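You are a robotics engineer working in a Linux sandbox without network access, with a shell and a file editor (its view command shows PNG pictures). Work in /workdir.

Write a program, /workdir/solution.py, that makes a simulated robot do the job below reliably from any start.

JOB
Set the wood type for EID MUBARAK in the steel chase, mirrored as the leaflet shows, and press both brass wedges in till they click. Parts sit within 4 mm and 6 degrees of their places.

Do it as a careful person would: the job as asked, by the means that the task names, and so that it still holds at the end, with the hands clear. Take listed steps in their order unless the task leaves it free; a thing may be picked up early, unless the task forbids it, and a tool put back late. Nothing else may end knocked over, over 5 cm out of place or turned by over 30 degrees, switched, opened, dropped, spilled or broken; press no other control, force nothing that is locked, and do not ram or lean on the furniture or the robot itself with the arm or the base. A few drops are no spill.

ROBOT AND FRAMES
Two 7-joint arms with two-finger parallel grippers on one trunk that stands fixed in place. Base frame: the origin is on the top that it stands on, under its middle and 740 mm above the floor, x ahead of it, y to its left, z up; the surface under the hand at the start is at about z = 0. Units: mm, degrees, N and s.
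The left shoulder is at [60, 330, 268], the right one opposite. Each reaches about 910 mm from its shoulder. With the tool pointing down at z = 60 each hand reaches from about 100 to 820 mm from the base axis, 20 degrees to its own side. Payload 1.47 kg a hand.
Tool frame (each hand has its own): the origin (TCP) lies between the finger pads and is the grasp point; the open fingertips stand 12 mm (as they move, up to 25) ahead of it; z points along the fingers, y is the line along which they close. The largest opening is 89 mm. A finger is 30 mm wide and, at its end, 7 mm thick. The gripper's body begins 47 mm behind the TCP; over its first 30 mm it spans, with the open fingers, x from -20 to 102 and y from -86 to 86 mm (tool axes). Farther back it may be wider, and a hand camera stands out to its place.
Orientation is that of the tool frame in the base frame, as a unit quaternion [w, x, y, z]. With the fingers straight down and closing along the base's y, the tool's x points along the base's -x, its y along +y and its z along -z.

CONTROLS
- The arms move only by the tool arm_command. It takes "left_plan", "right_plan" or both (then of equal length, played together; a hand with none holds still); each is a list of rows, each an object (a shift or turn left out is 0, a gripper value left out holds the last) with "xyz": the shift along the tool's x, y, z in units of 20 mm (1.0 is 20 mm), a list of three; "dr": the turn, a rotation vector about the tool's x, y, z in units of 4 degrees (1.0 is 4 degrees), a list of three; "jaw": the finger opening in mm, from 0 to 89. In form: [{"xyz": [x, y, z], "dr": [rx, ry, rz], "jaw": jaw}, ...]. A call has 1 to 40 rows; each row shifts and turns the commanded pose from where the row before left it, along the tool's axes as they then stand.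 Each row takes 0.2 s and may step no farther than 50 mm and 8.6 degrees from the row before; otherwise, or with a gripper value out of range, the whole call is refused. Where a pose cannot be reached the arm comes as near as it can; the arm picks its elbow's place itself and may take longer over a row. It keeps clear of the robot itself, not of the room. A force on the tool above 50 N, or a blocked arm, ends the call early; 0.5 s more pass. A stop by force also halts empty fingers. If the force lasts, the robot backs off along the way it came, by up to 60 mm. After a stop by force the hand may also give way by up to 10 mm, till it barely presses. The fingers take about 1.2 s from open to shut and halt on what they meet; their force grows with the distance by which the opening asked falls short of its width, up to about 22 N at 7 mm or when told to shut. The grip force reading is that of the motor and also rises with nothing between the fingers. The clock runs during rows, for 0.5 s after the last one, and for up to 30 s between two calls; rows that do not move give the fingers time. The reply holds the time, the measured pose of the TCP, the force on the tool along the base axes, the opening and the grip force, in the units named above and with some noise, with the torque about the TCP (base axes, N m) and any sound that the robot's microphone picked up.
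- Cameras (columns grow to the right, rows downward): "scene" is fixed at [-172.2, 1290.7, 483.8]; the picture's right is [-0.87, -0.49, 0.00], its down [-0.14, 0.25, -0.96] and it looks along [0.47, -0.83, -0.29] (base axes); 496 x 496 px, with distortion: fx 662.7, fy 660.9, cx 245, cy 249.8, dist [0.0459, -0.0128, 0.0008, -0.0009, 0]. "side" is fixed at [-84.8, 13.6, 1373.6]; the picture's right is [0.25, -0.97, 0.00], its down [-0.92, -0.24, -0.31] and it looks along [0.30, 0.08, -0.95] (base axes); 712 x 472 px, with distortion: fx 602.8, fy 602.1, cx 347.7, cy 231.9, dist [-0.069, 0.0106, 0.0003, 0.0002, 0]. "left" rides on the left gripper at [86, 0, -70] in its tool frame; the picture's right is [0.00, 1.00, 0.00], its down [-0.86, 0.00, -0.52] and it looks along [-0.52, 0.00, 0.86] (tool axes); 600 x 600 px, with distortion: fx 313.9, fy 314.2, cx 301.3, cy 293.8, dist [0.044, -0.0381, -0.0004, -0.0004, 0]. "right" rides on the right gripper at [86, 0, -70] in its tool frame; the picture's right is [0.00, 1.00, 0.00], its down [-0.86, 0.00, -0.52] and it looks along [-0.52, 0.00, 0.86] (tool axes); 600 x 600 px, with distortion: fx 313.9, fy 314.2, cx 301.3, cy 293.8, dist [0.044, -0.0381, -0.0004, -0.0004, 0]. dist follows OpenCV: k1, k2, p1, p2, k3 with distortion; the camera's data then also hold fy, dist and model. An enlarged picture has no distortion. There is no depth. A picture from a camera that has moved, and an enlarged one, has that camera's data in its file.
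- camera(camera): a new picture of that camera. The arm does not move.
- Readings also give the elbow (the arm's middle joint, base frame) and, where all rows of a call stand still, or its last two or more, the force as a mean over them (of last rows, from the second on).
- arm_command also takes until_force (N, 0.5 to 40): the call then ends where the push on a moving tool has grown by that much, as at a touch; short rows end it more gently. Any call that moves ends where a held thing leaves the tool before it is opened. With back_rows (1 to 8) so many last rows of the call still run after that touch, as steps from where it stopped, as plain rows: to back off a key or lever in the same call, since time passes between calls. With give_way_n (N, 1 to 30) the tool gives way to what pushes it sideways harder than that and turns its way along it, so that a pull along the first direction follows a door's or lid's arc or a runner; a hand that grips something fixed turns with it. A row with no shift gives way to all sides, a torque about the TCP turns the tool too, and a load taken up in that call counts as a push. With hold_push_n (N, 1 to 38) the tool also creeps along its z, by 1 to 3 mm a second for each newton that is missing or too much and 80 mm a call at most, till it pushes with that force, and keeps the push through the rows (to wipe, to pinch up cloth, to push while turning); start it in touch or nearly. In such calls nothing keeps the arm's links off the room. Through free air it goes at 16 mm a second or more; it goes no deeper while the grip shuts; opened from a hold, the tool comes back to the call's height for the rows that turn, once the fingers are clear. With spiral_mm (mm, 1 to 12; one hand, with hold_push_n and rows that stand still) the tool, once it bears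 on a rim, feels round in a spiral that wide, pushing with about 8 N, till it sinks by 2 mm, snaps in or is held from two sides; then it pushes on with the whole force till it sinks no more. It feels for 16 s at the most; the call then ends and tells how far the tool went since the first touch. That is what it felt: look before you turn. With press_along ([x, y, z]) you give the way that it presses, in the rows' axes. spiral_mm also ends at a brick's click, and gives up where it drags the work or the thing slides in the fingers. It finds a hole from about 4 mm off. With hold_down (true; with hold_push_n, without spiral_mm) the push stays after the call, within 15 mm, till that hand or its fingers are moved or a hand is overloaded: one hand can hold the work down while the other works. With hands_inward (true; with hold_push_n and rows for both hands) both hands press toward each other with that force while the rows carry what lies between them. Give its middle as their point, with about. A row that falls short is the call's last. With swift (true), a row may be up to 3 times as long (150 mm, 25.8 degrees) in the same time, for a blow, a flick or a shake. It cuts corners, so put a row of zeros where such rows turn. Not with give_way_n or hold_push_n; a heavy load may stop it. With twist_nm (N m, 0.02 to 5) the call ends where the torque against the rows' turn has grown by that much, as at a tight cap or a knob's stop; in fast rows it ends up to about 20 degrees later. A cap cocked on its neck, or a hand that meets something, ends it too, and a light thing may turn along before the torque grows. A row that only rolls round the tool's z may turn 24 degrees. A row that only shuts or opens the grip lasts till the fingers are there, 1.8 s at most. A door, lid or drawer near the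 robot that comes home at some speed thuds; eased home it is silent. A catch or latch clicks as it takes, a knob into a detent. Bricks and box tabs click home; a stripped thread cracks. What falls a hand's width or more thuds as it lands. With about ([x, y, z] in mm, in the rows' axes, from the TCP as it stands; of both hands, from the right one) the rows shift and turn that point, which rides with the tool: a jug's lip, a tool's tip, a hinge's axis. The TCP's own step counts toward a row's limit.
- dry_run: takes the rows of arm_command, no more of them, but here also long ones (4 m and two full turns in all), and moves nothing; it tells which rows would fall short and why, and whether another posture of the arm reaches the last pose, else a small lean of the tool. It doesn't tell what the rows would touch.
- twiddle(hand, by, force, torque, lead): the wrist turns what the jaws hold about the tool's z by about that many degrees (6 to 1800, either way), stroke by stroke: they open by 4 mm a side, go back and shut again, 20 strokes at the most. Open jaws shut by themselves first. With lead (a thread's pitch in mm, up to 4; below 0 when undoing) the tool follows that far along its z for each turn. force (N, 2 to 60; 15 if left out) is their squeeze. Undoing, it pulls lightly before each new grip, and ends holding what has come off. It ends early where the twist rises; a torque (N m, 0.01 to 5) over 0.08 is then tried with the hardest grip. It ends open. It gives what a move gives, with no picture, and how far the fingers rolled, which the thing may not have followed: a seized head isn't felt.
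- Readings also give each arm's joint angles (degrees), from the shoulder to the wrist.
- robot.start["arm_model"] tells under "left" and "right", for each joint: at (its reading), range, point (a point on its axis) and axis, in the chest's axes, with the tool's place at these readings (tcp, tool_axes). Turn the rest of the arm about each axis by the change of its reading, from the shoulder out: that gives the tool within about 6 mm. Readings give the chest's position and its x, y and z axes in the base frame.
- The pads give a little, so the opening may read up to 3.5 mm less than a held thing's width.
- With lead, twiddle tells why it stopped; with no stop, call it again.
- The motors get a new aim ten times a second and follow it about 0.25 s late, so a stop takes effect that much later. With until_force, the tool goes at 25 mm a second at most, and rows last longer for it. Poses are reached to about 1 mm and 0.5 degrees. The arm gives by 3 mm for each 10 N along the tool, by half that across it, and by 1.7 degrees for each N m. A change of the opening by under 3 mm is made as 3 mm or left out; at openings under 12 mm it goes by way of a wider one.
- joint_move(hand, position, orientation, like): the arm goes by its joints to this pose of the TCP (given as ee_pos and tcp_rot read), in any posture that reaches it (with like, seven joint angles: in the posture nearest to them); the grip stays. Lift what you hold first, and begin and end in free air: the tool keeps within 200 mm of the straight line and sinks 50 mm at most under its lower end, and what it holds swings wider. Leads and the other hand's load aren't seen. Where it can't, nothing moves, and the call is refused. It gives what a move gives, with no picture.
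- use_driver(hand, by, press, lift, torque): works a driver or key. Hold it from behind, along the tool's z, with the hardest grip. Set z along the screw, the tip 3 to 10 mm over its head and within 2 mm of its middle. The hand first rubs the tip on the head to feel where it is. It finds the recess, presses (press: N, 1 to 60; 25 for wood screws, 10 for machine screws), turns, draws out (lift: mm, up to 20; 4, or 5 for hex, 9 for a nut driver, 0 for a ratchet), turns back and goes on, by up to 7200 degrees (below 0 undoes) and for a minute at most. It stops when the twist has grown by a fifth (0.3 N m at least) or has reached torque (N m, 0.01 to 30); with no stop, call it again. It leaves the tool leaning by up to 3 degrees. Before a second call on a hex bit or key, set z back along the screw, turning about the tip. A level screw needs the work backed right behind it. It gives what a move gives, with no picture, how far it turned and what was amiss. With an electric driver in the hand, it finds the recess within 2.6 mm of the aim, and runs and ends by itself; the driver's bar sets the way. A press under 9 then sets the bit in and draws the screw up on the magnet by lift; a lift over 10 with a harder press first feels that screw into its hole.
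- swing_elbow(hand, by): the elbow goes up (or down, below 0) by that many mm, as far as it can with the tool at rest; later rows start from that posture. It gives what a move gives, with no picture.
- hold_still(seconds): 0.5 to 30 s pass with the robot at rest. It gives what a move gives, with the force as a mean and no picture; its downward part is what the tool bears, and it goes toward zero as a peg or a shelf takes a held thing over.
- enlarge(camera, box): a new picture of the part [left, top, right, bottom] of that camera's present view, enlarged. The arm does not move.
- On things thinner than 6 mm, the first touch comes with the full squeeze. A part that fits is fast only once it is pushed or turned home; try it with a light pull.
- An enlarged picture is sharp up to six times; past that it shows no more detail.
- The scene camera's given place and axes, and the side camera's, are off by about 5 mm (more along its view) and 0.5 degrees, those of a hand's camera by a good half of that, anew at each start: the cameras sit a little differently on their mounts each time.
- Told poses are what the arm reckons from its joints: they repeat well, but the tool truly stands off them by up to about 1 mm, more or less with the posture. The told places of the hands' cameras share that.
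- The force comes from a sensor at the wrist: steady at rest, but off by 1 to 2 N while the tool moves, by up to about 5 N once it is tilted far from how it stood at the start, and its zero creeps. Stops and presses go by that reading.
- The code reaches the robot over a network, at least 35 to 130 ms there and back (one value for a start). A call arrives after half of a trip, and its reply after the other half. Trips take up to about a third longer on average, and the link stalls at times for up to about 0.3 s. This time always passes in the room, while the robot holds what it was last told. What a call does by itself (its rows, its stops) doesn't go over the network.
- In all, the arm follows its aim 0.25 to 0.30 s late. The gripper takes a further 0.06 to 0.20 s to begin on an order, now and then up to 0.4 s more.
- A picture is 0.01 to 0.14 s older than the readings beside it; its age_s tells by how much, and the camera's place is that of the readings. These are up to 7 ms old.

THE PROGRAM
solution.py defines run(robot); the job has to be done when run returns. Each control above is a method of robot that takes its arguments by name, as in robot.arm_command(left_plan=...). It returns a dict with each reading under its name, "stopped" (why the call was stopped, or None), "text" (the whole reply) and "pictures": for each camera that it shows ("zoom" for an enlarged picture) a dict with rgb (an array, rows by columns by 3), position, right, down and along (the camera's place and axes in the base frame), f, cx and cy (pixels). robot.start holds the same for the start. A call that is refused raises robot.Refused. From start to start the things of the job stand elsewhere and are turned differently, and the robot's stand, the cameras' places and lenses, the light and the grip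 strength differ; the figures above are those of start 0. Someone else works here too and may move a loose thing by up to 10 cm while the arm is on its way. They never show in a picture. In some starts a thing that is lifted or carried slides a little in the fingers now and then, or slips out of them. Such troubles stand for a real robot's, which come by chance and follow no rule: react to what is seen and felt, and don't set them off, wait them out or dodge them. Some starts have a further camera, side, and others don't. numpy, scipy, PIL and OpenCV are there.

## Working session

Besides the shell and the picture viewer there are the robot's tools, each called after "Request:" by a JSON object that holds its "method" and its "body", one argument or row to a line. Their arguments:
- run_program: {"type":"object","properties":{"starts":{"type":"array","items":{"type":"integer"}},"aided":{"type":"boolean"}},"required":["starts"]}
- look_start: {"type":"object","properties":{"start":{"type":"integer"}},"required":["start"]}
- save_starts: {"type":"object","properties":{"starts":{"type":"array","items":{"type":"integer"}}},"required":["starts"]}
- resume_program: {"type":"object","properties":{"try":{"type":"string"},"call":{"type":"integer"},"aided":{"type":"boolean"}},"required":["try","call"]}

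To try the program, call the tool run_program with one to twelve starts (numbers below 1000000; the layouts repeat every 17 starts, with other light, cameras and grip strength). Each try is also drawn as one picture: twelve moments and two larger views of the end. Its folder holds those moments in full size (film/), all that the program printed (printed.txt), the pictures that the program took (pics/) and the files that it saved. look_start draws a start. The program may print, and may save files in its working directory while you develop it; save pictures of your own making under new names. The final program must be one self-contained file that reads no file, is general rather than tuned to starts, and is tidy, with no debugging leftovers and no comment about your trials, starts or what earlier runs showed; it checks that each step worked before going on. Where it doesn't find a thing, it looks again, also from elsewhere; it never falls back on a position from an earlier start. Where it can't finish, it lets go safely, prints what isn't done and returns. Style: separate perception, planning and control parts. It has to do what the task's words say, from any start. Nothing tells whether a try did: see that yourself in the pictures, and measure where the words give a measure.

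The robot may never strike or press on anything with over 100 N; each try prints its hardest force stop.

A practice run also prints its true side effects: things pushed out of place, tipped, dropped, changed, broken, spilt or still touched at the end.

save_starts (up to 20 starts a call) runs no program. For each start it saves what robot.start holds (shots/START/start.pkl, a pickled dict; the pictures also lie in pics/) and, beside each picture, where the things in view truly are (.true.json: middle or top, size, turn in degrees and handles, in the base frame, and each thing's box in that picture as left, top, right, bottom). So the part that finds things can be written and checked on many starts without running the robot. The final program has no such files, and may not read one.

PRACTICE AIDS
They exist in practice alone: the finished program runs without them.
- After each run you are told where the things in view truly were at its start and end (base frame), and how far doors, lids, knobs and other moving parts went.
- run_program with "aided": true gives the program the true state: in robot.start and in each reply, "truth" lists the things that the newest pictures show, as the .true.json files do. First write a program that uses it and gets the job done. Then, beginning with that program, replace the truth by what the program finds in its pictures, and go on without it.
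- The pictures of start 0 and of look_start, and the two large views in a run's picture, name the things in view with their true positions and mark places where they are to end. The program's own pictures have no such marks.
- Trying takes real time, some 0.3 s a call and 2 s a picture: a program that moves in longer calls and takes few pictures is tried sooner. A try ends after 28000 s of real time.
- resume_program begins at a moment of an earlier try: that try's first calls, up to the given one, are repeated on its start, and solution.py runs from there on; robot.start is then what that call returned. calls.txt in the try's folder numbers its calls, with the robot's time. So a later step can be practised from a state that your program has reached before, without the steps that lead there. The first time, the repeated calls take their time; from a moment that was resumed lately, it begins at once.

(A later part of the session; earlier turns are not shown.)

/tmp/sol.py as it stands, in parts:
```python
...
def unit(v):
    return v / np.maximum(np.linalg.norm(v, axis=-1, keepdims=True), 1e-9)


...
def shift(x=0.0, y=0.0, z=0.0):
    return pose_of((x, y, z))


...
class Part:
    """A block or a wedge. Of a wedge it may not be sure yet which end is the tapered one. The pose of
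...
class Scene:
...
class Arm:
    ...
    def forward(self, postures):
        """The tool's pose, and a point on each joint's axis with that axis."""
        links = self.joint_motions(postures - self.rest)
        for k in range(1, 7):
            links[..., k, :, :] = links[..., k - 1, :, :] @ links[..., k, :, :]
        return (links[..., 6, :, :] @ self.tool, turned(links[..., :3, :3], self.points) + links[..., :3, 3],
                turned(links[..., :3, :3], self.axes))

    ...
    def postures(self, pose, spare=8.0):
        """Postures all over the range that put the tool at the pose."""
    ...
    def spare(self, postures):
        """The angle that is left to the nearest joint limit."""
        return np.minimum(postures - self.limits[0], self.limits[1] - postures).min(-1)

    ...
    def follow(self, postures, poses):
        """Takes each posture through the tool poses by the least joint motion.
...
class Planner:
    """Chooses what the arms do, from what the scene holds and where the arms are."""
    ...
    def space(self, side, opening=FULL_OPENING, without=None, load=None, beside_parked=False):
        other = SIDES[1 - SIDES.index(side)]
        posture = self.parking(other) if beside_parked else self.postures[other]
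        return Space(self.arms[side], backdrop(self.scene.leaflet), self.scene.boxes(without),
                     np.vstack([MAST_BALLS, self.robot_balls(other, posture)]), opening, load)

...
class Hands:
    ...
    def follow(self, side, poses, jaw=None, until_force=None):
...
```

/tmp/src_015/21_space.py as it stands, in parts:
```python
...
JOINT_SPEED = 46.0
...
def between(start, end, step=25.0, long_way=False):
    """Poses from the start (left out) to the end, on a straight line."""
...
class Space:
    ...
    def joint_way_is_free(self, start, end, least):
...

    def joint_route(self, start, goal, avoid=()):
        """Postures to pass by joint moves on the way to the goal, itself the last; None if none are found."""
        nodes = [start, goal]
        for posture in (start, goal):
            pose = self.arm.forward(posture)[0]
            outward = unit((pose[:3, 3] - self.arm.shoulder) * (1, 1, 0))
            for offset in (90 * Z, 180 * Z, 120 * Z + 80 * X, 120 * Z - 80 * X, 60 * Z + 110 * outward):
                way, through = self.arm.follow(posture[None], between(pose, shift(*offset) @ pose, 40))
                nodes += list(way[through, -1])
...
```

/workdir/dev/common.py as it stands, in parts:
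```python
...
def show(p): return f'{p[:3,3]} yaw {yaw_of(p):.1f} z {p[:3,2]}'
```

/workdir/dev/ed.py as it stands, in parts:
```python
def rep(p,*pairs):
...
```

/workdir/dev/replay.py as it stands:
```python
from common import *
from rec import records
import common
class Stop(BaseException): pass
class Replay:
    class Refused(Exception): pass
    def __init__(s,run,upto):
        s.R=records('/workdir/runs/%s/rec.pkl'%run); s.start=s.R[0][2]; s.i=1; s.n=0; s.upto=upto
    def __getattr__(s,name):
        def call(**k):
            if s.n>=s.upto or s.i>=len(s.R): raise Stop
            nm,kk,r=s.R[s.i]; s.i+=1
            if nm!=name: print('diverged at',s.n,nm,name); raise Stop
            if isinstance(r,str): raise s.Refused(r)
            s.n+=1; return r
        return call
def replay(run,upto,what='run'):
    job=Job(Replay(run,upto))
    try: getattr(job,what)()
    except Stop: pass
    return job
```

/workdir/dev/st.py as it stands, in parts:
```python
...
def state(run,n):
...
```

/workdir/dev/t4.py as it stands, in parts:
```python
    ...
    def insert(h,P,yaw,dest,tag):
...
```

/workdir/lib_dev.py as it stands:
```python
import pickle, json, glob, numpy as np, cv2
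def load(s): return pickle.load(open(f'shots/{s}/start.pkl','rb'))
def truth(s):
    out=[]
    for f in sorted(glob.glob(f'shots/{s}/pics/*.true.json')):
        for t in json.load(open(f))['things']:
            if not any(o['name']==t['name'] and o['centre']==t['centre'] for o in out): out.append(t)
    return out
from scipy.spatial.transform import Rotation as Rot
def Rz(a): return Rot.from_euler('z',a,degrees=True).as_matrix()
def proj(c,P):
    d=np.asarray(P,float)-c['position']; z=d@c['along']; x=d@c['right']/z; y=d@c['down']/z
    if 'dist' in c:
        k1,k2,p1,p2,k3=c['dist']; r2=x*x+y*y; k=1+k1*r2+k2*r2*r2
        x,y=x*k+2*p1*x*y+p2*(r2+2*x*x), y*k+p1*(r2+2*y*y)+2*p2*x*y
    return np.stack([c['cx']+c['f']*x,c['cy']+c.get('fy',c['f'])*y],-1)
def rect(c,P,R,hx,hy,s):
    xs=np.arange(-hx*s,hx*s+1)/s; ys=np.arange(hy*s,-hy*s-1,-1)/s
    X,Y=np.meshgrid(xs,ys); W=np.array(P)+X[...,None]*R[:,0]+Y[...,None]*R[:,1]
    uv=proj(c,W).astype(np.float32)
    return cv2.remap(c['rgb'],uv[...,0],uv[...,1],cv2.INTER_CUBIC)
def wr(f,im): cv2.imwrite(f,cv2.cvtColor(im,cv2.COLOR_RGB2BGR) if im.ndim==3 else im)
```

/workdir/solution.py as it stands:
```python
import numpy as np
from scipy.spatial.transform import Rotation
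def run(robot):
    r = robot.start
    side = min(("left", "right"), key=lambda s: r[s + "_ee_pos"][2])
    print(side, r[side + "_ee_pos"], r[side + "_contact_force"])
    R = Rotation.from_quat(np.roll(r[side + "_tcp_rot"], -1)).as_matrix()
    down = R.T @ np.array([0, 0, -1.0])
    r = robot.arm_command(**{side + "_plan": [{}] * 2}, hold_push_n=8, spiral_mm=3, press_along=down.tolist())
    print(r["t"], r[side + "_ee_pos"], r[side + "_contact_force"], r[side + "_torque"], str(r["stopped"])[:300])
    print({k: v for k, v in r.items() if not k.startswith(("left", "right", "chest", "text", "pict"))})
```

```bash
cd /workdir && cp -r src /tmp/src_020 && cat dev/data.py dev/st.py dev/ed.py dev/look.py dev/wrap.py dev/mk.py; sed -n 1,60p dev/common.py; nproc
```

```text
import sys; sys.path.insert(0,'/workdir/dev')
from common import *; from rec import *
def tool_of(r,side): return pose_of(r[side+'_ee_pos'],Rotation.from_quat(np.roll(r[side+'_tcp_rot'],-1)).as_matrix())
def pictures(run):
    S=shots(f'runs/{run}/rec.pkl'); mounts={}; out=[]
    for n,side,shot,r in S:
        T=tool_of(r,side)
        if side not in mounts:
            told=inverse(T)@Picture.told_pose(shot); f=fit([Picture(shot,told)],finger_rims(),np.eye(4),(4,4,4,.02,.02,.02),6.0); mounts[side]=shift(*-f.pose[:3,3])@told
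        P=Picture(shot,T@mounts[side],hand_boxes(T,r[side+'_opening'])); P.n,P.side,P.tool,P.run,P.open,P.zoom=n,side,T,run,r[side+'_opening'],'dist' not in shot; P.rgb=shot['rgb']; out.append(P)
    return out
def crop(P,pose,items,r=35,sz=200):
    c=P.project(pose[:3,3]); h=r/P.pixel_size(pose[:3,3]); k=sz/(2*h)
    A=np.array([[k,0,sz/2-k*c[0]],[0,k,sz/2-k*c[1]]]); im=cv2.warpAffine(np.clip(P.rgb*1.3,0,255).astype(np.uint8),A,(sz,sz),flags=cv2.INTER_CUBIC)
    for shape,ps,col in items:
        p,_,_=shape.edges(apply(inverse(ps),P.eye)); p=apply(ps,p); p=p[P.sees(p)]
        for u in P.project(p)@A[:,:2].T+A[:,2]: cv2.circle(im,(int(u[0]*16),int(u[1]*16)),10,col,-1,cv2.LINE_AA,4)
    return im
def fl(P):
    Q=copy.copy(P); Q.rgb=P.rgb.astype(np.float32); return Q
RUNS=[('011_start0',0,['crescent']),('011_start5',5,['crescent','E','I'])]
# state of an old run at a call, in the current code's classes
import sys,importlib.util; sys.path.insert(0,'/workdir/dev')
from data import *
from replay import Replay,Stop
def state(run,n):
    spec=importlib.util.spec_from_file_location('old','/workdir/runs/%s/solution.py'%run); old=importlib.util.module_from_spec(spec); spec.loader.exec_module(old)
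    R=Replay(run,n); oj=old.Job(R)
    try: oj.run()
    except Stop: pass
    job=Job(R); S,O=job.scene,oj.scene
    S.leaflet,S.chase,S.boards,S.table_points,S.last_seen,S.bumps=O.leaflet,O.chase,O.boards,O.table_points,O.last_seen,O.bumps
    for p in O.parts:
        q=Part(p.kind,p.pose,p.sure); q.held,q.felt=p.held,p.felt; q.slot=next((SLOTS[k] for k,s in enumerate(old.SLOTS) if s is p.slot),None); S.parts.append(q)
    job.hands.note(oj.hands.reply); job.hands.aims,job.hands.mounts=oj.hands.aims,oj.hands.mounts
    return job
def rep(p,*pairs):
    p='/workdir/src/'+p if '/' not in p else p; s=open(p).read()
    for a,b in zip(pairs[::2],pairs[1::2]):
        if isinstance(a,tuple):
            i=s.index(a[0]); j=s.index(a[1],i+1) if a[1] else len(s); s=s[:i]+b+s[j:]
        else:
            assert s.count(a)==1,(s.count(a),a); s=s.replace(a,b)
    open(p,'w').write(s)
# look.py run:call:x,y,z[:r] ... crops of the last picture up to that call
import sys; sys.path.insert(0,'/workdir/dev')
from data import *
ims=[];labs=[];C={}
for a in sys.argv[1:]:
    run,n,*rest=a.split(':'); C[run]=C.get(run) or pictures(run); P=[p for p in C[run] if p.n<=int(n)][-1]
    ims.append(crop(P,shift(*map(float,rest[0].split(','))),[],float(rest[1]) if len(rest)>1 else 45,300) if rest else P.rgb); labs.append('%s %d'%(run[-7:],P.n))
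wr('/tmp/a.png',tile(ims,min(len(ims),5),300,labs))


# ---------------- development wrapper ----------------
import pickle as _pickle, time as _time, traceback as _tb, zlib as _zlib, os as _os
_LOG = [None]; _T = [0.0, 0]
def _show(p): return '(%.1f %.1f %.1f yaw %.1f tilt %.1f)' % (*p[:3, 3], yaw_of(p), np.degrees(np.arccos(np.clip(p[2, 2], -1, 1))))
def _fmt(a):
    if isinstance(a, Part): return '%s%s%s' % (a.kind, '' if a.sure else '?', _show(a.pose))
    if isinstance(a, Step): return 'Step(%.1f %s %s final=%s g=%s open %.0f goal %s)' % (a.cost, a.side, a.key[1], a.final, np.round(a.grasp.pose[:3, 3], 1), a.grasp.opening, _show(a.goal))
    if isinstance(a, Slot): return 'slot:' + a.kind
    if isinstance(a, Picture): return 'pic'
    if isinstance(a, np.ndarray):
        if a.shape == (4, 4): return _show(a)
        return str(np.round(a, 1).tolist()) if a.size <= 7 else 'arr%s' % (a.shape,)
    if isinstance(a, (list, tuple)): return '[%s]' % ' '.join(map(_fmt, a)) if len(a) <= 4 else 'list%d' % len(a)
    if callable(a): return 'fn'
    if isinstance(a, float): return '%.2f' % a
    return str(a)[:90]
def log(*a):
    if _LOG[0]: _LOG[0].write('%4d %6.1f %s\n' % (_T[1], _T[0], ' '.join(x if isinstance(x, str) else _fmt(x) for x in a))); _LOG[0].flush()
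_depth = [0]
def _trace(cls, name, before=False):
    f = getattr(cls, name)
    def g(self, *a, **k):
        if before: log('  ' * _depth[0] + '> ' + name, *a)
        t = _time.process_time(); _depth[0] += 1
        try: r = f(self, *a, **k)
        finally: _depth[0] -= 1
        log('  ' * _depth[0] + '< ' + name, *a, '=>', r, '[%.1fs]' % (_time.process_time() - t), _show(self.chase) if name == 'follow_chase' and r else '')
        return r
    setattr(cls, name, g)
for _n in ('fill', 'press', 'take_step', 'survey', 'study_wedge', 'search', 'put_aside', 'check', 'find', 'find_parts', 'is_fast'):
    if hasattr(Job, _n): _trace(Job, _n, True)
for _c, _ns in ((Job, ('pick', 'put', 'lower', 'travel', 'carry', 'find_leaflet')), (Planner, ('next_step', 'clearing')), (Hands, ('calibrate',)),
                (Scene, ('follow_chase', 'follow_part', 'identify', 'find_taper', 'follow_held', 'misfit', 'find_tumbled', 'forget'))):
    for _n in _ns:
        if hasattr(_c, _n): _trace(_c, _n)
class _Recorder:
    def __init__(s, robot, out):
        s._r, s._f = robot, out and open(out, 'wb'); s.start, s.Refused = robot.start, robot.Refused
        s._save(('start', {}, robot.start))
    def _save(s, item):
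        if s._f: _pickle.dump(_zlib.compress(_pickle.dumps(item), 1), s._f); s._f.flush()
    def __getattr__(s, name):
        def call(**k):
            try: r = getattr(s._r, name)(**k)
            except s.Refused as e:
                log('    REFUSED', name, str(e)[:300]); s._save((name, k, str(e))); raise
            _T[0] = r.get('t', _T[0]); _T[1] += 1; s._save((name, k, r))
            side = k.get('hand') or ('left' if 'left_plan' in k else 'right')
            if name in ('arm_command', 'joint_move'):
                rows = k.get(side + '_plan', [])
                log('      .', name[:3], side, 'n=%d' % len(rows), 'jaw=%s' % rows[0]['jaw'] if rows and 'jaw' in rows[0] else '', str(r[side + '_ee_pos']), 'o=%s' % r[side + '_opening'],
                    'F', str(r[side + '_contact_force']), 'q', str([round(x) for x in r[side + '_joint angles']]), 'STOP ' + str(r['stopped'])[:110] if r.get('stopped') else '', 'HEARD ' + str(r['heard']) if r.get('heard') else '')
            elif name == 'dry_run':
                if any('short' in x for x in r): log('      . dry', r['text'][:400])
            else: log('      .', name, str(k))
            return r
        return call
_run = run
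def run(robot, out='rec.pkl', logname='log.txt'):
    _LOG[0] = open(logname, 'w'); _T[:] = 0.0, 0; t = _time.time()
    try: _run(_Recorder(robot, out))
    except Exception:
        log(_tb.format_exc()); print(_tb.format_exc()[-700:])
    print('sim %.0f s, real %.0f s, %d calls' % (_T[0], _time.time() - t, _T[1]))
import glob,sys
def source(extra=()):
    return ''.join(open(f).read() for f in sorted(glob.glob('/workdir/src/*.py'))+list(extra))
if __name__=='__main__':
    open('/workdir/solution.py','w').write(source(sys.argv[1:]))
import sys,pickle,glob,json,time; sys.path[:0]=['/workdir','/workdir/dev']
import mk
open('/tmp/sol.py','w').write(mk.source()); sys.path.insert(0,'/tmp')
from sol import *
import sol
from lib_dev import load,truth,wr
np.set_printoptions(suppress=True,precision=2,linewidth=200)
def kind_of(n):
    w=n.split()
    return 'wedge' if 'wedge' in n else 'chase' if 'chase' in n else 'board' if 'board' in n else 'leaflet' if 'leaflet' in n else w[1].upper() if w[0]=='letter' else w[0]
def tpose(t):
    k=kind_of(t['name']); c=t['centre']
    if k in('chase','board'): return flat(c[0],c[1],0,t['yaw']+90*(k=='board' and t['size'][0]<t['size'][1]))
    if k=='wedge': return flat(c[0],c[1],t['foot_top_z'][0]+7.5,t['yaw'])@turn(Y,-90) if t['tilt']>45 else flat(c[0],c[1],t['foot_top_z'][0]+10.5,t['yaw'])
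    return flat(c[0],c[1],sum(t['foot_top_z'])/2,t['yaw'])
def draw(pic,items,k=1):
    im=cv2.resize(pic.rgb.astype(np.uint8),None,fx=k,fy=k,interpolation=cv2.INTER_CUBIC)
    for shape,pose,col in items:
        p,_,_=shape.edges(apply(inverse(pose),pic.eye)); p=apply(pose,p); p=p[pic.sees(p)]
        for u in (pic.project(p)+.5)*k-.5: cv2.circle(im,(int(u[0]*16),int(u[1]*16)),16,col,-1,cv2.LINE_AA,4)
    return im
def tile(ims,n,sz,labels=None):
    out=[]
    for i,im in enumerate(ims):
        k=sz/max(im.shape[:2]); im=cv2.resize(im,None,fx=k,fy=k,interpolation=cv2.INTER_AREA if k<1 else cv2.INTER_CUBIC)
        c=np.zeros((sz,sz,3),np.uint8); c[:im.shape[0],:im.shape[1]]=im[:sz,:sz]
        if labels: cv2.putText(c,str(labels[i]),(3,14),0,0.45,(0,255,255),1)
        out.append(c)
    while len(out)%n: out.append(out[0]*0)
    return np.vstack([np.hstack(out[i:i+n]) for i in range(0,len(out),n)])
def pk(f): return pickle.load(open(f,'rb'))
def show(p): return f'{p[:3,3]} yaw {yaw_of(p):.1f} z {p[:3,2]}'
2
```

```bash
cd /workdir && cat dev/mock.py dev/resume.py dev/snap.py dev/sum.sh
```

```text
import sys,pickle,time,os; sys.path[:0]=['/workdir','/workdir/dev']
import mk
_f='/tmp/solw%d.py'%os.getpid(); open(_f,'w').write(mk.source(['/workdir/dev/wrap.py'])); sys.path.insert(0,'/tmp')
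solw=__import__('solw%d'%os.getpid()); globals().update({k:v for k,v in vars(solw).items() if not k.startswith('__')})
from lib_dev import load,truth,wr
np.set_printoptions(suppress=True,precision=2,linewidth=200)
def kind_of(n):
    w=n.split()
    return 'wedge' if 'wedge' in n else 'chase' if 'chase' in n else 'board' if 'board' in n else 'leaflet' if 'leaflet' in n else w[1].upper() if w[0]=='letter' else w[0]
def tpose(t):
    k=kind_of(t['name']); c=t['centre']
    if k in('chase','board'): return flat(c[0],c[1],0,t['yaw']+90*(k=='board' and t['size'][0]<t['size'][1]))
    if k=='wedge':
        p=flat(c[0],c[1],0,t['yaw'])@turn(Y,-t['tilt'])
    else: p=flat(c[0],c[1],0,t['yaw'])@turn(Y,t['tilt'])
    return shift(z=max(t['foot_top_z'][0],0)-lowest(k,p))@p
TEX={}
for k,o in GLYPHS.items():
    c=np.zeros((400,400),np.uint8); cv2.fillPoly(c,[np.int32((np.array(p)[:,::-1]+20)*10*16) for p in o],1,shift=4); TEX[k]=c
from scipy.spatial import ConvexHull
WPL=np.unique(np.round(ConvexHull(WEDGE_CORNERS).equations,5),axis=0)
def box_planes(c,h): return np.array([(*(s*np.eye(3)[k]),-(s*c[k]+h[k])) for k in range(3) for s in(1,-1)])
class Refused(Exception): pass
class Mock:
    Refused=Refused
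    def __init__(s,layout,seed=0,slip=0,moves=0):
        s.rng=np.random.default_rng(seed+layout*1000); st=load(layout); s.st=st; s.slip,s.moves=slip,moves
        s.arms={h:Arm(st,h) for h in SIDES}; s.q={h:np.array(st[h+'_joint angles']) for h in SIDES}; s.open={h:88.8 for h in SIDES}
        s.aim={h:s.arms[h].forward(s.q[h])[0] for h in SIDES}; s.t=0; s.held={}; s.events=[]; s.snapped=[]
        T=truth(layout); s.parts=[Part(kind_of(t['name']),tpose(t)) for t in T if kind_of(t['name']) in HALF]
        s.chase=[tpose(t) for t in T if kind_of(t['name'])=='chase'][0]; s.boards=[tpose(t) for t in T if kind_of(t['name'])=='board']
        s.leaflet=pickle.load(open('/workdir/dev/leafs.pkl','rb'))[layout]
        for p in s.parts:
            if not s.floor(p)>lowest(p.kind,p.pose)-3: p.pose=shift(z=-lowest(p.kind,p.pose))@p.pose
        for k in HALF:
            while [p.kind for p in s.parts].count(k)<[x.kind for x in SLOTS].count(k):
                p=Part(k,flat(0,0,7.5,0)@turn(Y,-90) if k=='wedge' else flat(0,0,11.5,0)); s.parts.append(p); s.throw(p,s.chase[:3,3],400); s.events.append('made up '+k)
        s.told={h:inverse(s.aim[h])@Picture.told_pose(st['pictures'][h]) for h in SIDES}
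        s.mount={h:shift(*s.rng.normal(0,2.2,3))@s.told[h]@turn(s.rng.normal(0,.17,3),1) for h in SIDES}
        s.start=dict(st); s.start['pictures']=dict(st['pictures']); 
        for h in SIDES: s.start['pictures'][h]=s.render(h)
    def throw(s,p,near,r,up=None):
        for _ in range(500):
            x=np.r_[near[:2]+s.rng.uniform(-r,r,2),0]
            l=apply(inverse(s.leaflet),x)
            if np.linalg.norm(x[:2]-near[:2])<r and l[1]<-35 and x[0]>130 and min(np.linalg.norm(x[:2]-a.shoulder[:2]) for a in s.arms.values())>110 and all(box_distance(b,x+5*Z)>28 for b in s.boxes(p)): break
        R=turn(Z,s.rng.uniform(-180,180))@(level(p.pose,upper_axis(p.pose) if up is None else up))
        p.pose=shift(*x)@R; p.pose=shift(z=-lowest(p.kind,p.pose))@p.pose
    def boxes(s,without=None):
        return [body(p.kind,p.pose) for p in s.parts if p is not without and p not in [x[0] for x in s.held.values()]]+[Box(b@shift(z=4),BOARD_HALF) for b in s.boards]+[Box(s.chase@shift(z=7.5),CHASE_HALF)]
    def floor(s,p):
        pts=apply(p.pose,WEDGE_CORNERS) if p.kind=='wedge' else corners(body(p.kind,p.pose)); pts=pts[pts[:,2]<pts[:,2].min()+4]
        l=apply(inverse(s.chase),pts); f=0
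        if (np.abs(l[:,:2])<CHASE_HALF[:2]).all(1).any():
            f=15
            for L in LINES:
                if (np.abs(l[:,0])<L.half_length+1.2).all() and (np.abs(l[:,1]-L.y)<18.8).all(): f=5+1.4*(p.kind=='wedge' and p not in s.snapped)
        for b in s.boards:
            if (np.abs(apply(inverse(b),pts)[:,:2])<BOARD_HALF[:2]).all(1).any(): f=max(f,8)
        for o in s.parts:
            if o is not p and (box_distance(body(o.kind,o.pose),pts*(1,1,0)+o.pose[2,3]*Z)<-.9).any() and o.pose[2,3]<p.pose[2,3]-2: f=max(f,corners(body(o.kind,o.pose))[:,2].max())
        return f
    def render(s,h,box=None):
        d=dict(s.st['pictures'][h]); tool=s.arms[h].forward(s.q[h])[0]; T=tool@s.told[h]; C=tool@s.mount[h]
        d.update(position=T[:3,3],right=T[:3,0],down=T[:3,1],along=T[:3,2])
        if box is not None:
            k=600/(box[2]-box[0]); d.update(f=d['f']*k,cx=(d['cx']-box[0]+.5)*k-.5,cy=(d['cy']-box[1]+.5)*k-.5); d.pop('dist',0); d.pop('fy',0)
        d['rgb']=np.zeros((600,600,3),np.uint8); P=Picture(d,C)
        uv=grid(np.arange(600),np.arange(600))[...,::-1]; xy=(uv-P.centre)/P.focal
        if 'dist' in d:
            x0=xy
            for _ in range(3): r2=np.sum(xy**2,-1,keepdims=True); xy=x0/(1+r2*(P.dist[0]+P.dist[1]*r2))
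        D=(np.dstack([xy,np.ones((600,600))])@C[:3,:3].T).astype(np.float32); e=C[:3,3]
        zb=np.where(D[...,2]<-1e-3,-e[2]/np.minimum(D[...,2],-1e-3),1e5); W=e+D*zb[...,None]
        img=np.array([165,150,115.],np.float32)*(1+.03*np.sin(W[...,0]/4))[...,None]; img[apply(inverse(s.leaflet),W)[...,1]>130]=140
        def roi(pose,half):
            c=corners(Box(pose,half))
            if ((c-e)@C[:3,2]).max()<5: return None
            if ((c-e)@C[:3,2]).min()<5: return np.s_[:,:]
            u=P.project(c); a=np.maximum(u.min(0)-12,0).astype(int); b=np.minimum(u.max(0)+12,600).astype(int)
            return np.s_[a[1]:b[1],a[0]:b[0]] if (b>a).all() else None
        def solid(pose,planes,r,col,mask=None):
            if r is None: return
            o=apply(inverse(pose),e); dd=D[r]@pose[:3,:3]; den=dd@planes[:,:3].T; t=-(planes[:,:3]@o+planes[:,3])/np.where(np.abs(den)<1e-9,1e-9,den)
            tin=np.where(den<0,t,-1e9); k=tin.argmax(-1); tin=tin.max(-1); hit=(tin<np.where(den>=0,t,1e9).min(-1))&(tin>1)&(tin<zb[r])
            L=o+dd*tin[...,None]
            if mask is not None: hit&=mask(L)
            sh=.72+.28*(planes[:,:3]@pose[:3,:3].T@unit(np.array([.2,.15,1])))
            c=col(L[hit]) if callable(col) else np.array(col)
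            img[r][hit]=c*sh[k[hit]][:,None]; zb[r][hit]=tin[hit]
        def bx(pose,c,h,col,mask=None): solid(pose,box_planes(np.array(c),np.array(h)),roi(pose@shift(*c),np.array(h)),col,mask)
        for b in s.boards: bx(b,(0,0,4),BOARD_HALF,(72,84,98))
        steel,bed=(85,88,90),(105,70,48); c=s.chase; bx(c,(0,0,2.5),(130,68,2.5),(100,105,112))
        for g in(1,-1):
            bx(c,(0,g*62.15,7.5),(130,5.85,7.5),steel); bx(c,(g*124.3,0,7.5),(5.7,68,7.5),steel); bx(c,(0,g*51.3,7.5),(118.6,5.2,7.5),bed)
            for L in LINES: bx(c,(g*(118.6+L.half_length+.5)/2,L.y,7.5),((118.6-L.half_length-.5)/2,18.2,7.5),bed)
        bx(c,(0,0,7.5),(118.6,9.9,7.5),bed)
        def paper(L):
            v=np.ones(len(L))
            for a,b,c_,d_,sh in LEAFLET_PRINT: v[(L[:,0]>a)&(L[:,0]<b)&(L[:,2]>c_)&(L[:,2]<d_)]=sh
            return v[:,None]*np.array([215,215,208])
        bx(s.leaflet@turn(X,-30),(0,1,155),(210,1,155),paper)
        for p in s.parts:
            r=roi(p.pose,HALF[p.kind])
            if p.kind=='wedge': solid(p.pose,WPL,r,(150,115,22)); continue
            solid(p.pose,box_planes(-Z,HALF[p.kind]-Z),r,(160,130,80))
            for z in(9.9,10.4,11,11.5): solid(p.pose,box_planes(Z*z,HALF[p.kind]*(1,1,.001)),r,(35,32,32),lambda L:TEX[p.kind][tuple(np.clip((L[...,k]+20)*10,0,399).astype(int) for k in(0,1))]>0)
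        o=s.open[h]; tip=tip_reach(o)
        for g in(1,-1): bx(tool,(0.7,g*(o/2+3.5),tip-21.9),(15,3.5,20),(25,25,25)); bx(tool,(0,g*(o/2+20),tip-45),(10,10,22),(20,20,20))
        bx(tool,(0,0,-100),(20,55,52),(130,130,130))
        d['rgb']=np.clip(cv2.GaussianBlur(img,(0,0),.8)+s.rng.normal(0,2,img.shape),0,255).astype(np.uint8); return d
    def reply(s,**k):
        r={'t':s.t,'stopped':None,'text':''}
        for h in SIDES:
            T=s.arms[h].forward(s.q[h])[0]; r.update({h+'_ee_pos':np.round(T[:3,3],1).tolist(),h+'_tcp_rot':np.roll(Rotation.from_matrix(T[:3,:3]).as_quat(),1).tolist(),h+'_opening':round(s.open[h],1),h+'_joint angles':s.q[h].tolist(),h+'_contact_force':[0,0,0],h+'_gripper_force':0})
        r.update(k); return r
    def event(s,*a): s.events.append(' '.join(map(str,a))); log('!!!! MOCK',*map(str,a))
    def place(s,h,q):
        s.q[h]=q; T=s.arms[h].forward(q)[0]; o=SIDES[1-SIDES.index(h)]
        if h in s.held: p,rel=s.held[h]; p.pose=T@rel
        ob=np.vstack([s.arms[o].column,s.arms[o].balls(s.q[o]),placed_balls(s.arms[o].forward(s.q[o])[0],BODY_BALLS),MAST_BALLS])
        sp=Space(s.arms[h],[(b,0) for b,_ in backdrop(s.leaflet)],s.boxes(),ob,s.open[h])
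        a,b=sp.hand_slack(T[None])[0],sp.arm_slack(q)
        return min(a+1.8,b+15)
    def poses(s,h,rows):
        T=s.aim[h]
        for r in rows:
            x,d=np.array(r.get('xyz',(0,0,0)))*20.,np.array(r.get('dr',(0,0,0)))*4.
            if np.linalg.norm(x)>50.01 or np.linalg.norm(d)>8.61: raise Refused('row too long')
            T=T@shift(*x)@turn(d,1); yield T
    def dry_run(s,**k):
        (n,rows),=k.items(); h=n[:-5]
        return {'text':''} if s.arms[h].follow(s.q[h][None],list(s.poses(h,rows)))[1][0] else {h+' hand would fall short':1,'text':'short'}
    def jaw(s,h,o):
        T=s.arms[h].forward(s.q[h])[0]; s.t+=abs(o-s.open[h])/70
        if h in s.held:
            if o>s.open[h]:
                p,_=s.held.pop(h); up=upper_axis(p.pose); p.pose=shift(*p.pose[:3,3])@level(p.pose,up); p.pose=shift(z=s.floor(p)-lowest(p.kind,p.pose))@p.pose; s.open[h]=o
            return
        if o<s.open[h]:
            for p in s.parts:
                rel=inverse(T)@p.pose; k=np.abs(rel[1,:3]).argmax(); w=2*HALF[p.kind][k]
                if abs(rel[0,3])<22 and abs(rel[1,3])<s.open[h]/2 and -8<rel[2,3]<tip_reach(w)+14 and o<w:
                    log('     mock grip',p.kind,'off',rel[1,3],'angle',float(np.degrees(np.arccos(min(1,abs(rel[1,k]))))))
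                    ax=rel[:3,k]*np.sign(rel[1,k]); hinge=unit(np.cross(ax,Y)); rel=shift(rel[0,3],0,rel[2,3])@turn(hinge,swing(hinge,ax,Y))@pose_of(axes=rel[:3,:3])
                    s.held[h]=(p,rel); s.open[h]=w-.5; s.will=s.rng.random()<s.slip; return
        s.open[h]=o
    def trouble(s,h):
        if h in s.held and s.will and s.held[h][0].pose[2,3]>40 and s.rng.random()<.15:
            p,rel=s.held[h]; s.will=False
            if s.rng.random()<.5: s.held[h]=(p,shift(s.rng.normal(0,2),0,2.5)@shift(*rel[:3,3])@turn(Y,s.rng.normal(0,5))@pose_of(axes=rel[:3,:3])); s.event('slid',p.kind)
            else: del s.held[h]; s.open[h]-=9; s.throw(p,p.pose[:3,3],120,[Z,Z,X,-Y,-Z][s.rng.integers(5)]); s.event('dropped',p.kind,upper_axis(p.pose))
        if s.moves and s.rng.random()<.004:
            c=[p for p in s.parts if not s.floor(p) in(5,6.4) and p not in [x[0] for x in s.held.values()]]
            if c: p=c[s.rng.integers(len(c))]; s.throw(p,p.pose[:3,3],100); s.moves-=1; s.event('moved',p.kind)
    def arm_command(s,until_force=None,**k):
        (n,rows),=k.items(); h=n[:-5]; worst=99; stop=None; heard=None
        if not 1<=len(rows)<=40: raise Refused('rows')
        for r,T in zip(rows,list(s.poses(h,rows))):
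            if 'jaw' in r: s.jaw(h,r['jaw'])
            s.t+=max(.2,distance(T,s.aim[h])/25 if until_force else 0)
            for T in between(s.aim[h],T,1 if until_force else 15):
                way,ok=s.arms[h].follow(s.q[h][None],[T]); q0=s.q[h]
                if not ok[0]: s.event('IK short',h); stop='short'; break
                w=s.place(h,way[0,0]); down=T[2,3]<s.aim[h][2,3]-.01
                if s.open[h]<3:
                    for p in s.parts:
                        if p.kind=='wedge' and box_distance(body('wedge',p.pose),placed_balls(T,finger_balls(0))[:,:3]).min()<-1:
                            w=99
                            if p not in s.snapped: s.snapped.append(p); heard='a snap'; p.pose=shift(z=-1.4)@p.pose
                            else: stop='force'
                if until_force and down and h in s.held and lowest(s.held[h][0].kind,s.held[h][0].pose)<s.floor(s.held[h][0])-1.5: stop='force'
                if stop: s.place(h,q0); break
                worst=min(worst,w); s.aim[h]=T
            if stop: break
            s.trouble(h)
        if worst<0 and not s.open[h]<3: s.event('CLASH row',h,round(worst,1))
        s.t+=.6; return s.reply(stopped=stop,heard=heard)
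    def joint_move(s,hand,position,orientation,like):
        h=hand; T=pose_of(position,Rotation.from_quat(np.roll(orientation,-1)).as_matrix()); way,ok=s.arms[h].follow(np.array([like]),[T,T])
        if not ok[0]: raise Refused('unreachable')
        q0,q1=s.q[h],way[0,-1]; worst=min(s.place(h,q0+(q1-q0)*a) for a in np.linspace(0,1,int(np.abs(q1-q0).max()/4)+2)); s.aim[h]=T; s.t+=np.abs(q1-q0).max()/46+1
        if worst<0: s.event('CLASH joint',h,round(worst,1))
        s.trouble(h); return s.reply()
    def camera(s,camera): s.t+=.1; s.npic+=1; return dict(stopped=None,text='',pictures={camera:s.render(camera) if camera in SIDES else s.st['pictures'][camera]})
    def enlarge(s,camera,box): s.t+=.1; s.npic+=1; return dict(stopped=None,text='',pictures={'zoom':s.render(camera,box)})
    npic=0
    def hold_still(s,seconds): s.t+=seconds; return s.reply()
    def verdict(s):
        sc=Scene(); sc.chase=s.chase; n=0
        for sl in SLOTS: n+=any(p.kind==sl.kind and np.linalg.norm(sc.misfit(p,sl)[0])<4 and sc.misfit(p,sl)[1]<6 for p in s.parts)
        return '%d/14 set, %d snapped, %d pics; %s'%(n,len(s.snapped),s.npic,'; '.join(s.events))
if __name__=='__main__':
    os.makedirs('/tmp/mock',exist_ok=True)
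    o=dict(a.split('=') for a in sys.argv[1:] if '=' in a)
    for L in [int(a) for a in sys.argv[1:] if '=' not in a]:
        m=Mock(L,int(o.get('seed',0)),float(o.get('slip',0)),int(o.get('moves',0))); print('== layout',L); run(m,'/tmp/mock/rec%d.pkl'%L if 'rec' in o else None,'/tmp/mock/log%d.txt'%L); print(m.verdict(),flush=True)

def _resumed(robot):
    st = _pickle.load(open('/workdir/state.pkl', 'rb')); now = robot.start; robot.start = st['start']
    job = Job(robot); job.hands.note(robot.hold_still(seconds=0.5)); job.hands.aims = {s: job.hands.tool(s) for s in SIDES}; job.hands.mounts = st['mounts']
    S = job.scene; S.leaflet, S.chase, S.boards, S.table_points, S.last_seen = st['leaflet'], st['chase'], st['boards'], st['points'], st['last']
    for kind, pose, sure, k, held in st['parts']:
        p = Part(kind, pose, sure); p.slot = None if k is None else SLOTS[k]; S.parts.append(p)
    return job
def _run(robot):
    job = _resumed(robot)
    try: EXPERIMENT(job)
    except CannotFinish as e: print('cannot', e)
    job.let_go()
# snap.py RUN CALL : the job's state at that call, for dev/resume.py
import sys,pickle,importlib.util; sys.path.insert(0,'/workdir/dev')
from replay import Replay,Stop
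run,n=sys.argv[1],int(sys.argv[2])
spec=importlib.util.spec_from_file_location('old','/workdir/runs/%s/solution.py'%run); old=importlib.util.module_from_spec(spec); spec.loader.exec_module(old)
R=Replay(run,n); job=old.Job(R)
try: job.run()
except Stop: pass
S=job.scene; idx=lambda p: next((k for k,s in enumerate(old.SLOTS) if s is p.slot),None)
pickle.dump(dict(start=R.start,leaflet=S.leaflet,chase=S.chase,boards=S.boards,points=S.table_points,mounts=job.hands.mounts,last=getattr(S,'last_seen',{}),
   parts=[(p.kind,p.pose,p.sure,idx(p),p.held) for p in S.parts]),open('/workdir/state.pkl','wb'))
print(R.n,[(p.kind,idx(p),p.held) for p in S.parts])
#!/bin/bash
# sum.sh RUNPREFIX : notable events per start
for d in /workdir/runs/$1_start*; do echo "== $(basename $d) $(tail -2 $d/printed.txt | tr '\n' ' ' | cut -c1-170)"
grep -E "< take_step.*=> [a-z]|< check.*False|< lower.*=> False|find_tumbled|< press.*False|is_fast|Traceback|> find " $d/log.txt | sed -E 's/Step\(.*\)\) /S /; s/ +/ /g; s/yaw |tilt |\[[0-9.]+s\]//g' | cut -c1-130
echo "   steps $(grep -c '< take_step' $d/log.txt) snaps $(grep -c 'HEARD snap' $d/log.txt) other sounds: $(grep -o 'HEARD.*' $d/log.txt | grep -v snap | tr '\n' ' ')"; done
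```

```bash
cd /workdir && cat > /tmp/p1.py <<'E'
import sys; sys.path.insert(0,'/workdir/dev')
from st import *
job=state('020_start22',237)
pl=job.planner; S=job.scene
print({k:np.round(v) for k,v in job.hands.postures.items()})
for p in S.parts: print(p.kind,show(p.pose),p.slot is not None)
pickle.dump((job.start,S.leaflet,S.chase,S.boards,[(p.kind,p.pose,p.sure) for p in S.parts],job.hands.postures,job.hands.aims),open('/tmp/s22.pkl','wb'))
E
python3 /tmp/p1.py; grep -nE "^ 23[5-9]|^ 24[0-3]" runs/020_start22/log.txt | cut -c1-220 | head -50
```

```text
{'left': array([ -76.,  -25.,   -3.,  125.,   -1.,   80., -124.]), 'right': array([-47.,  68.,  81., 137., 140.,  -8., 137.])}
star [337.4  112.77  11.57] yaw -87.8 z [0. 0. 1.] False
D [226.99 154.34  17.02] yaw -87.8 z [-0.   -0.01  1.  ] True
wedge [320.18  32.44  10.18] yaw -87.6 z [-0. -0.  1.] False
A [397.43  60.11  11.56] yaw 56.9 z [-0. -0.  1.] False
E [228.97 116.05  17.17] yaw -87.5 z [-0.  0.  1.] True
K [364.39 189.82  11.57] yaw -86.9 z [-0. -0.  1.] False
B [ 376.42 -196.15   11.53] yaw 15.2 z [-0.  0.  1.] False
crescent [229.84  89.98  16.54] yaw -88.2 z [-0.  0.  1.] True
wedge [305.77 493.56   7.38] yaw -92.4 z [ 0.94 -0.34 -0.  ] False
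R [317.35 243.83  11.51] yaw -10.1 z [ 0. -0.  1.] False
U [ 86.15 442.    11.5 ] yaw 39.6 z [-0.  0.  1.] False
M [138.68 -37.25  11.64] yaw -146.5 z [0. 0. 1.] False
A [192.48 -98.61  19.5 ] yaw 108.6 z [ 0. -0.  1.] False
I [227.81 134.83  16.86] yaw -87.8 z [0. 0. 1.] True
635: 235  383.9       . arm right n=3  [320.5, 8.5, 90.9] o=41.9 F [1.0, 2.4, 0.2] q [-48, 67, 82, 137, 140, -8, 137]  
636: 236  385.1       . hold_still {'seconds': 0.6}
637: 237  385.1       . enlarge {'camera': 'right', 'box': [113, 204, 491, 582]}
638: 237  385.1     < follow_chase pic => True [0.0s] (198.9 143.9 -0.5 yaw -87.0 tilt 0.1)
639: 237  385.1     < follow_part pic star(337.4 112.8 11.6 yaw -87.8 tilt 0.2) => True [0.0s] 
640: 237  385.1     < follow_part pic D(227.0 154.3 17.0 yaw -87.8 tilt 0.3) => True [0.0s] 
641: 237  385.1     < follow_part pic wedge(320.2 32.4 9.9 yaw -87.6 tilt 0.1) => True [0.0s] 
642: 237  385.1     < follow_part pic A(397.4 60.1 11.6 yaw 56.9 tilt 0.0) => True [0.1s] 
643: 237  385.1     < follow_part pic E(229.0 116.1 17.2 yaw -87.5 tilt 0.1) => True [0.0s] 
644: 237  385.1     < follow_part pic crescent(229.8 90.0 16.5 yaw -88.2 tilt 0.2) => True [0.0s] 
645: 237  385.1     < follow_part pic I(227.8 134.8 16.9 yaw -87.8 tilt 0.1) => True [0.0s] 
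646: 237  385.1     < identify pic False [362.0, 150.0, 26.0] => None [0.0s] 
647: 237  385.1     < identify pic False [322.0, 14.0, 26.0] => None [0.1s] 
648: 237  385.1     < misfit D(227.0 154.3 17.0 yaw -87.8 tilt 0.3) slot:D => [[0.2, 0.6, 1.0] 0.95] [0.0s] 
649: 237  385.1     < misfit E(229.0 116.1 17.2 yaw -87.5 tilt 0.1) slot:E => [[1.0, 0.6, 1.1] 0.57] [0.0s] 
650: 237  385.1     < misfit crescent(229.8 90.0 16.5 yaw -88.2 tilt 0.2) slot:crescent => [[0.2, 0.1, 0.4] 1.22] [0.0s] 
651: 237  385.1     < misfit I(227.8 134.8 16.9 yaw -87.8 tilt 0.1) slot:I => [[-0.0, 0.4, 0.8] 0.87] [0.0s] 
652: 237  385.1   < take_step wedge(320.2 32.4 10.2 yaw -87.6 tilt 0.1) Step(21.9 right (1, 60, 0) final=False g=[23.5  0.  18.2] open 47 goal (320.0 32.0 10.5 yaw -87.4 tilt 0.0)) => None [1.1s] 
653: 237  385.1   < misfit wedge(320.2 32.4 10.2 yaw -87.6 tilt 0.1) slot:wedge => [[181.0, 87.2, -5.1] 0.68] [0.0s] 
654: 237  385.1   < next_step wedge(320.2 32.4 10.2 yaw -87.6 tilt 0.1) (223.5 208.6 15.0 yaw -87.0 tilt 0.1) [] => Step(5.3 right (1, 0, 1) final=True g=[ 0.   0.  27.4] open 47 goal (223.5 208.6 15.0 yaw -87.0 tilt 0.1
655: 237  385.1   > take_step wedge(320.2 32.4 10.2 yaw -87.6 tilt 0.1) Step(5.3 right (1, 0, 1) final=True g=[ 0.   0.  27.4] open 47 goal (223.5 208.6 15.0 yaw -87.0 tilt 0.1))
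656: 237  385.1       < travel right [83.7, 6.2, -29.6, 131.8, 4.5, 42.8, 138.6] (320.1 32.2 109.6 yaw -87.6 tilt 179.9) => False [0.1s] 
657: 237  385.1     < pick wedge(320.2 32.4 10.2 yaw -87.6 tilt 0.1) Step(5.3 right (1, 0, 1) final=True g=[ 0.   0.  27.4] open 47 goal (223.5 208.6 15.0 yaw -87.0 tilt 0.1)) => unreachable [0.1s] 
658: 237  385.1   < take_step wedge(320.2 32.4 10.2 yaw -87.6 tilt 0.1) Step(5.3 right (1, 0, 1) final=True g=[ 0.   0.  27.4] open 47 goal (223.5 208.6 15.0 yaw -87.0 tilt 0.1)) => unreachable [0.1s] 
659: 237  385.1   < misfit wedge(320.2 32.4 10.2 yaw -87.6 tilt 0.1) slot:wedge => [[181.0, 87.2, -5.1] 0.68] [0.0s] 
660: 237  385.1   < next_step wedge(320.2 32.4 10.2 yaw -87.6 tilt 0.1) (223.5 208.6 15.0 yaw -87.0 tilt 0.1) [[right [1 0 1] True] [right [1 0 1] True]] => Step(5.7 right (1, 0, 0) final=True g=[ 0.   0.  27.4] open 47 
661: 237  385.1   > take_step wedge(320.2 32.4 10.2 yaw -87.6 tilt 0.1) Step(5.7 right (1, 0, 0) final=True g=[ 0.   0.  27.4] open 47 goal (223.5 208.6 15.0 yaw -87.0 tilt 0.1))
662: 237  385.1       < travel right [60.1, 5.4, -5.8, 131.8, 0.9, 42.7, -38.7] (320.1 32.2 109.6 yaw 92.4 tilt 179.9) => False [0.1s] 
663: 237  385.1     < pick wedge(320.2 32.4 10.2 yaw -87.6 tilt 0.1) Step(5.7 right (1, 0, 0) final=True g=[ 0.   0.  27.4] open 47 goal (223.5 208.6 15.0 yaw -87.0 tilt 0.1)) => unreachable [0.1s] 
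664: 237  385.1   < take_step wedge(320.2 32.4 10.2 yaw -87.6 tilt 0.1) Step(5.7 right (1, 0, 0) final=True g=[ 0.   0.  27.4] open 47 goal (223.5 208.6 15.0 yaw -87.0 tilt 0.1)) => unreachable [0.1s] 
665: 237  385.1   < misfit wedge(320.2 32.4 10.2 yaw -87.6 tilt 0.1) slot:wedge => [[181.0, 87.2, -5.1] 0.68] [0.0s] 
666: 237  385.1   < next_step wedge(320.2 32.4 10.2 yaw -87.6 tilt 0.1) (223.5 208.6 15.0 yaw -87.0 tilt 0.1) [[right [1 0 1] True] [right [1 0 1] True] [right [1 0 0] True] [right [1 0 0] True]] => Step(6.9 right (1, 15
667: 237  385.1   > take_step wedge(320.2 32.4 10.2 yaw -87.6 tilt 0.1) Step(6.9 right (1, 15, 1) final=True g=[-2.6  0.  29.1] open 47 goal (223.5 208.6 15.0 yaw -87.0 tilt 0.1))
668: 237  385.1       < travel right [40.5, -1.6, 10.3, 144.2, 22.4, 27.7, 119.3] (320.8 16.2 108.8 yaw -87.6 tilt 164.9) => False [0.1s] 
669: 237  385.1     < pick wedge(320.2 32.4 10.2 yaw -87.6 tilt 0.1) Step(6.9 right (1, 15, 1) final=True g=[-2.6  0.  29.1] open 47 goal (223.5 208.6 15.0 yaw -87.0 tilt 0.1)) => unreachable [0.1s] 
670: 237  385.1   < take_step wedge(320.2 32.4 10.2 yaw -87.6 tilt 0.1) Step(6.9 right (1, 15, 1) final=True g=[-2.6  0.  29.1] open 47 goal (223.5 208.6 15.0 yaw -87.0 tilt 0.1)) => unreachable [0.1s] 
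671: 237  385.1   < misfit wedge(320.2 32.4 10.2 yaw -87.6 tilt 0.1) slot:wedge => [[181.0, 87.2, -5.1] 0.68] [0.0s] 
672: 237  385.1   < next_step wedge(320.2 32.4 10.2 yaw -87.6 tilt 0.1) (223.5 208.6 15.0 yaw -87.0 tilt 0.1) list6 => Step(8.5 right (1, 15, 0) final=True g=[-2.6  0.  29.1] open 47 goal (223.5 208.6 15.0 yaw -87.0 tilt
673: 237  385.1   > take_step wedge(320.2 32.4 10.2 yaw -87.6 tilt 0.1) Step(8.5 right (1, 15, 0) final=True g=[-2.6  0.  29.1] open 47 goal (223.5 208.6 15.0 yaw -87.0 tilt 0.1))
674: 237  385.1       < travel right [64.4, -1.7, -13.7, 144.3, 21.1, 27.5, -59.7] (320.8 16.2 108.8 yaw 92.4 tilt 164.9) => False [0.1s] 
675: 237  385.1     < pick wedge(320.2 32.4 10.2 yaw -87.6 tilt 0.1) Step(8.5 right (1, 15, 0) final=True g=[-2.6  0.  29.1] open 47 goal (223.5 208.6 15.0 yaw -87.0 tilt 0.1)) => unreachable [0.1s] 
676: 237  385.1   < take_step wedge(320.2 32.4 10.2 yaw -87.6 tilt 0.1) Step(8.5 right (1, 15, 0) final=True g=[-2.6  0.  29.1] open 47 goal (223.5 208.6 15.0 yaw -87.0 tilt 0.1)) => unreachable [0.1s] 
677: 237  385.1   < misfit wedge(320.2 32.4 10.2 yaw -87.6 tilt 0.1) slot:wedge => [[181.0, 87.2, -5.1] 0.68] [0.0s] 
678: 237  385.1   < next_step wedge(320.2 32.4 10.2 yaw -87.6 tilt 0.1) (223.5 208.6 15.0 yaw -87.0 tilt 0.1) list8 => Step(11.0 right (1, 30, 1) final=True g=[ 3.3  0.  29.7] open 47 goal (223.5 208.6 15.0 yaw -87.0 til
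679: 237  385.1   > take_step wedge(320.2 32.4 10.2 yaw -87.6 tilt 0.1) Step(11.0 right (1, 30, 1) final=True g=[ 3.3  0.  29.7] open 47 goal (223.5 208.6 15.0 yaw -87.0 tilt 0.1))
680: 238  389.9       . joi right n=0  [387.8, 96.9, 150.8] o=41.6 F [0.9, 2.7, 0.1] q [-29, 67, 84, 114, 143, -17, 142]  
681: 239  392.6       . joi right n=0  [445.6, 64.9, 385.4] o=41.6 F [0.9, 1.1, 1.3] q [-2, -21, 44, 128, 50, 23, 79]  
682: 240  393.9       . joi right n=0  [321.7, -7.6, 101.3] o=41.6 F [0.5, 1.7, 0.0] q [12, -5, 35, 150, 66, 26, 76]  
683: 240  393.9       < travel right [11.2, -5.6, 36.0, 150.4, 65.9, 26.4, 76.7] (321.7 -7.0 102.2 yaw -87.6 tilt 149.9) => True [0.1s] 
684: 241  395.1       . hold_still {'seconds': 0.6}
```

```bash
cd /workdir && python3 - <<'E'
import sys; sys.path.insert(0,'dev')
from ed import rep
rep('21_space.py',('    def joint_route(self, start, goal, avoid=()):',None),'''    def waypoints(self, start, goal, count, seed):
        """Postures that may lie on a way between two: above the ends, tucked in, and so many by chance."""
        nodes = []
        for posture in (start, goal):
            pose = self.arm.forward(posture)[0]
            outward = unit((pose[:3, 3] - self.arm.shoulder) * (1, 1, 0))
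            for offset in (90 * Z, 180 * Z, 120 * Z + 80 * X, 120 * Z - 80 * X, 60 * Z + 110 * outward):
                way, through = self.arm.follow(posture[None], between(pose, shift(*offset) @ pose, 40))
                nodes += list(way[through, -1])
        for part in (0, 0.25, 0.5, 0.75, 1):
            middle = start + part * (goal - start)
            tucked = np.array([middle[0], -25, 0, 120, 0, 85, middle[6]])
            nodes += [middle + share * (tucked - middle) for share in (0, 0.35, 1) if share or 0 < part < 1]
        chance = np.random.default_rng(seed)
        scattered = start + chance.uniform(0, 1, (count, 1)) * (goal - start) + chance.normal(0, 25, (count, 7))
        return np.vstack([nodes, scattered])

    def shortest_route(self, nodes, least, avoid):
        """The postures to pass from the first node to the second, itself the last; None if there is no way."""
        times = np.abs(nodes[:, None] - nodes).max(-1) / JOINT_SPEED + 1
        queue, reached = [(0.0, 0.0, [0])], set()
        while queue:
            _, spent, route = heapq.heappop(queue)
            last, ends = route[-1], nodes[route[-2:]]
            if last in reached or any(np.abs(ends - refused).max() < 8 for refused in avoid):
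                continue
            if len(route) > 1 and not self.joint_way_is_free(*ends, least):
                continue
            if last == 1:
                return nodes[route[1:]]
            reached.add(last)
            for k in set(range(len(nodes))) - reached:
                so_far = spent + times[last, k]
                heapq.heappush(queue, (so_far + times[k, 1] * (k != 1), so_far, route + [k]))
        return None

    def joint_route(self, start, goal, avoid=()):
        """Postures to pass by joint moves on the way to the goal, itself the last; None if none are found.
        The pairs of postures to avoid are moves that the robot has refused."""
        slack = self.slack(np.array([start, goal]))
        if slack[1] < -8:
            return None
        least = min(slack.min() - 1, 0)
        for count in (24, 200):
            nodes = self.waypoints(start, goal, count, len(avoid))
            nodes = nodes[(self.slack(nodes) > least + 8) & (self.arm.spare(nodes) > 8)]
            route = self.shortest_route(np.vstack([start, goal, nodes]), least, avoid)
            if route is not None:
                return route
        return None
''')
E
cat > /tmp/p2.py <<'E'
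import sys; sys.path.insert(0,'/workdir/dev')
from st import *
start,leaf,chase,boards,parts,postures,aims=pk('/tmp/s22.pkl')
S=Scene(); S.leaflet,S.chase,S.boards=leaf,chase,boards; S.parts=[Part(*p) for p in parts]
pl=Planner(start,S,postures)
sp=pl.space('right',41.9)
for g in ([83.7, 6.2, -29.6, 131.8, 4.5, 42.8, 138.6],[60.1, 5.4, -5.8, 131.8, 0.9, 42.7, -38.7],[40.5, -1.6, 10.3, 144.2, 22.4, 27.7, 119.3],[64.4, -1.7, -13.7, 144.3, 21.1, 27.5, -59.7]):
    g=np.array(g); t=time.time()
    print(sp.slack(np.array([postures['right'],g])), sp.joint_route(postures['right'],g), time.time()-t)
E
python3 /tmp/p2.py
```

```text
[63.9  83.09] [[  8.2   39.05  55.54 103.43  91.72  39.79 140.82]
 [ 83.7    6.2  -29.6  131.8    4.5   42.8  138.6 ]] 0.1288435459136963
[63.9  83.41] [[-38.59  17.97  84.54 142.56  91.94   9.09  81.76]
 [ 60.1    5.4   -5.8  131.8    0.9   42.7  -38.7 ]] 0.12076544761657715
[63.9  79.43] [[ -3.46  36.95  66.3  106.77  96.55  35.72 135.62]
 [ 40.5   -1.6   10.3  144.2   22.4   27.7  119.3 ]] 0.1045219898223877
[63.9  79.72] [[-37.02  15.38  81.66 147.12  99.31   3.54  74.1 ]
 [ 64.4   -1.7  -13.7  144.3   21.1   27.5  -59.7 ]] 0.10644412040710449
```

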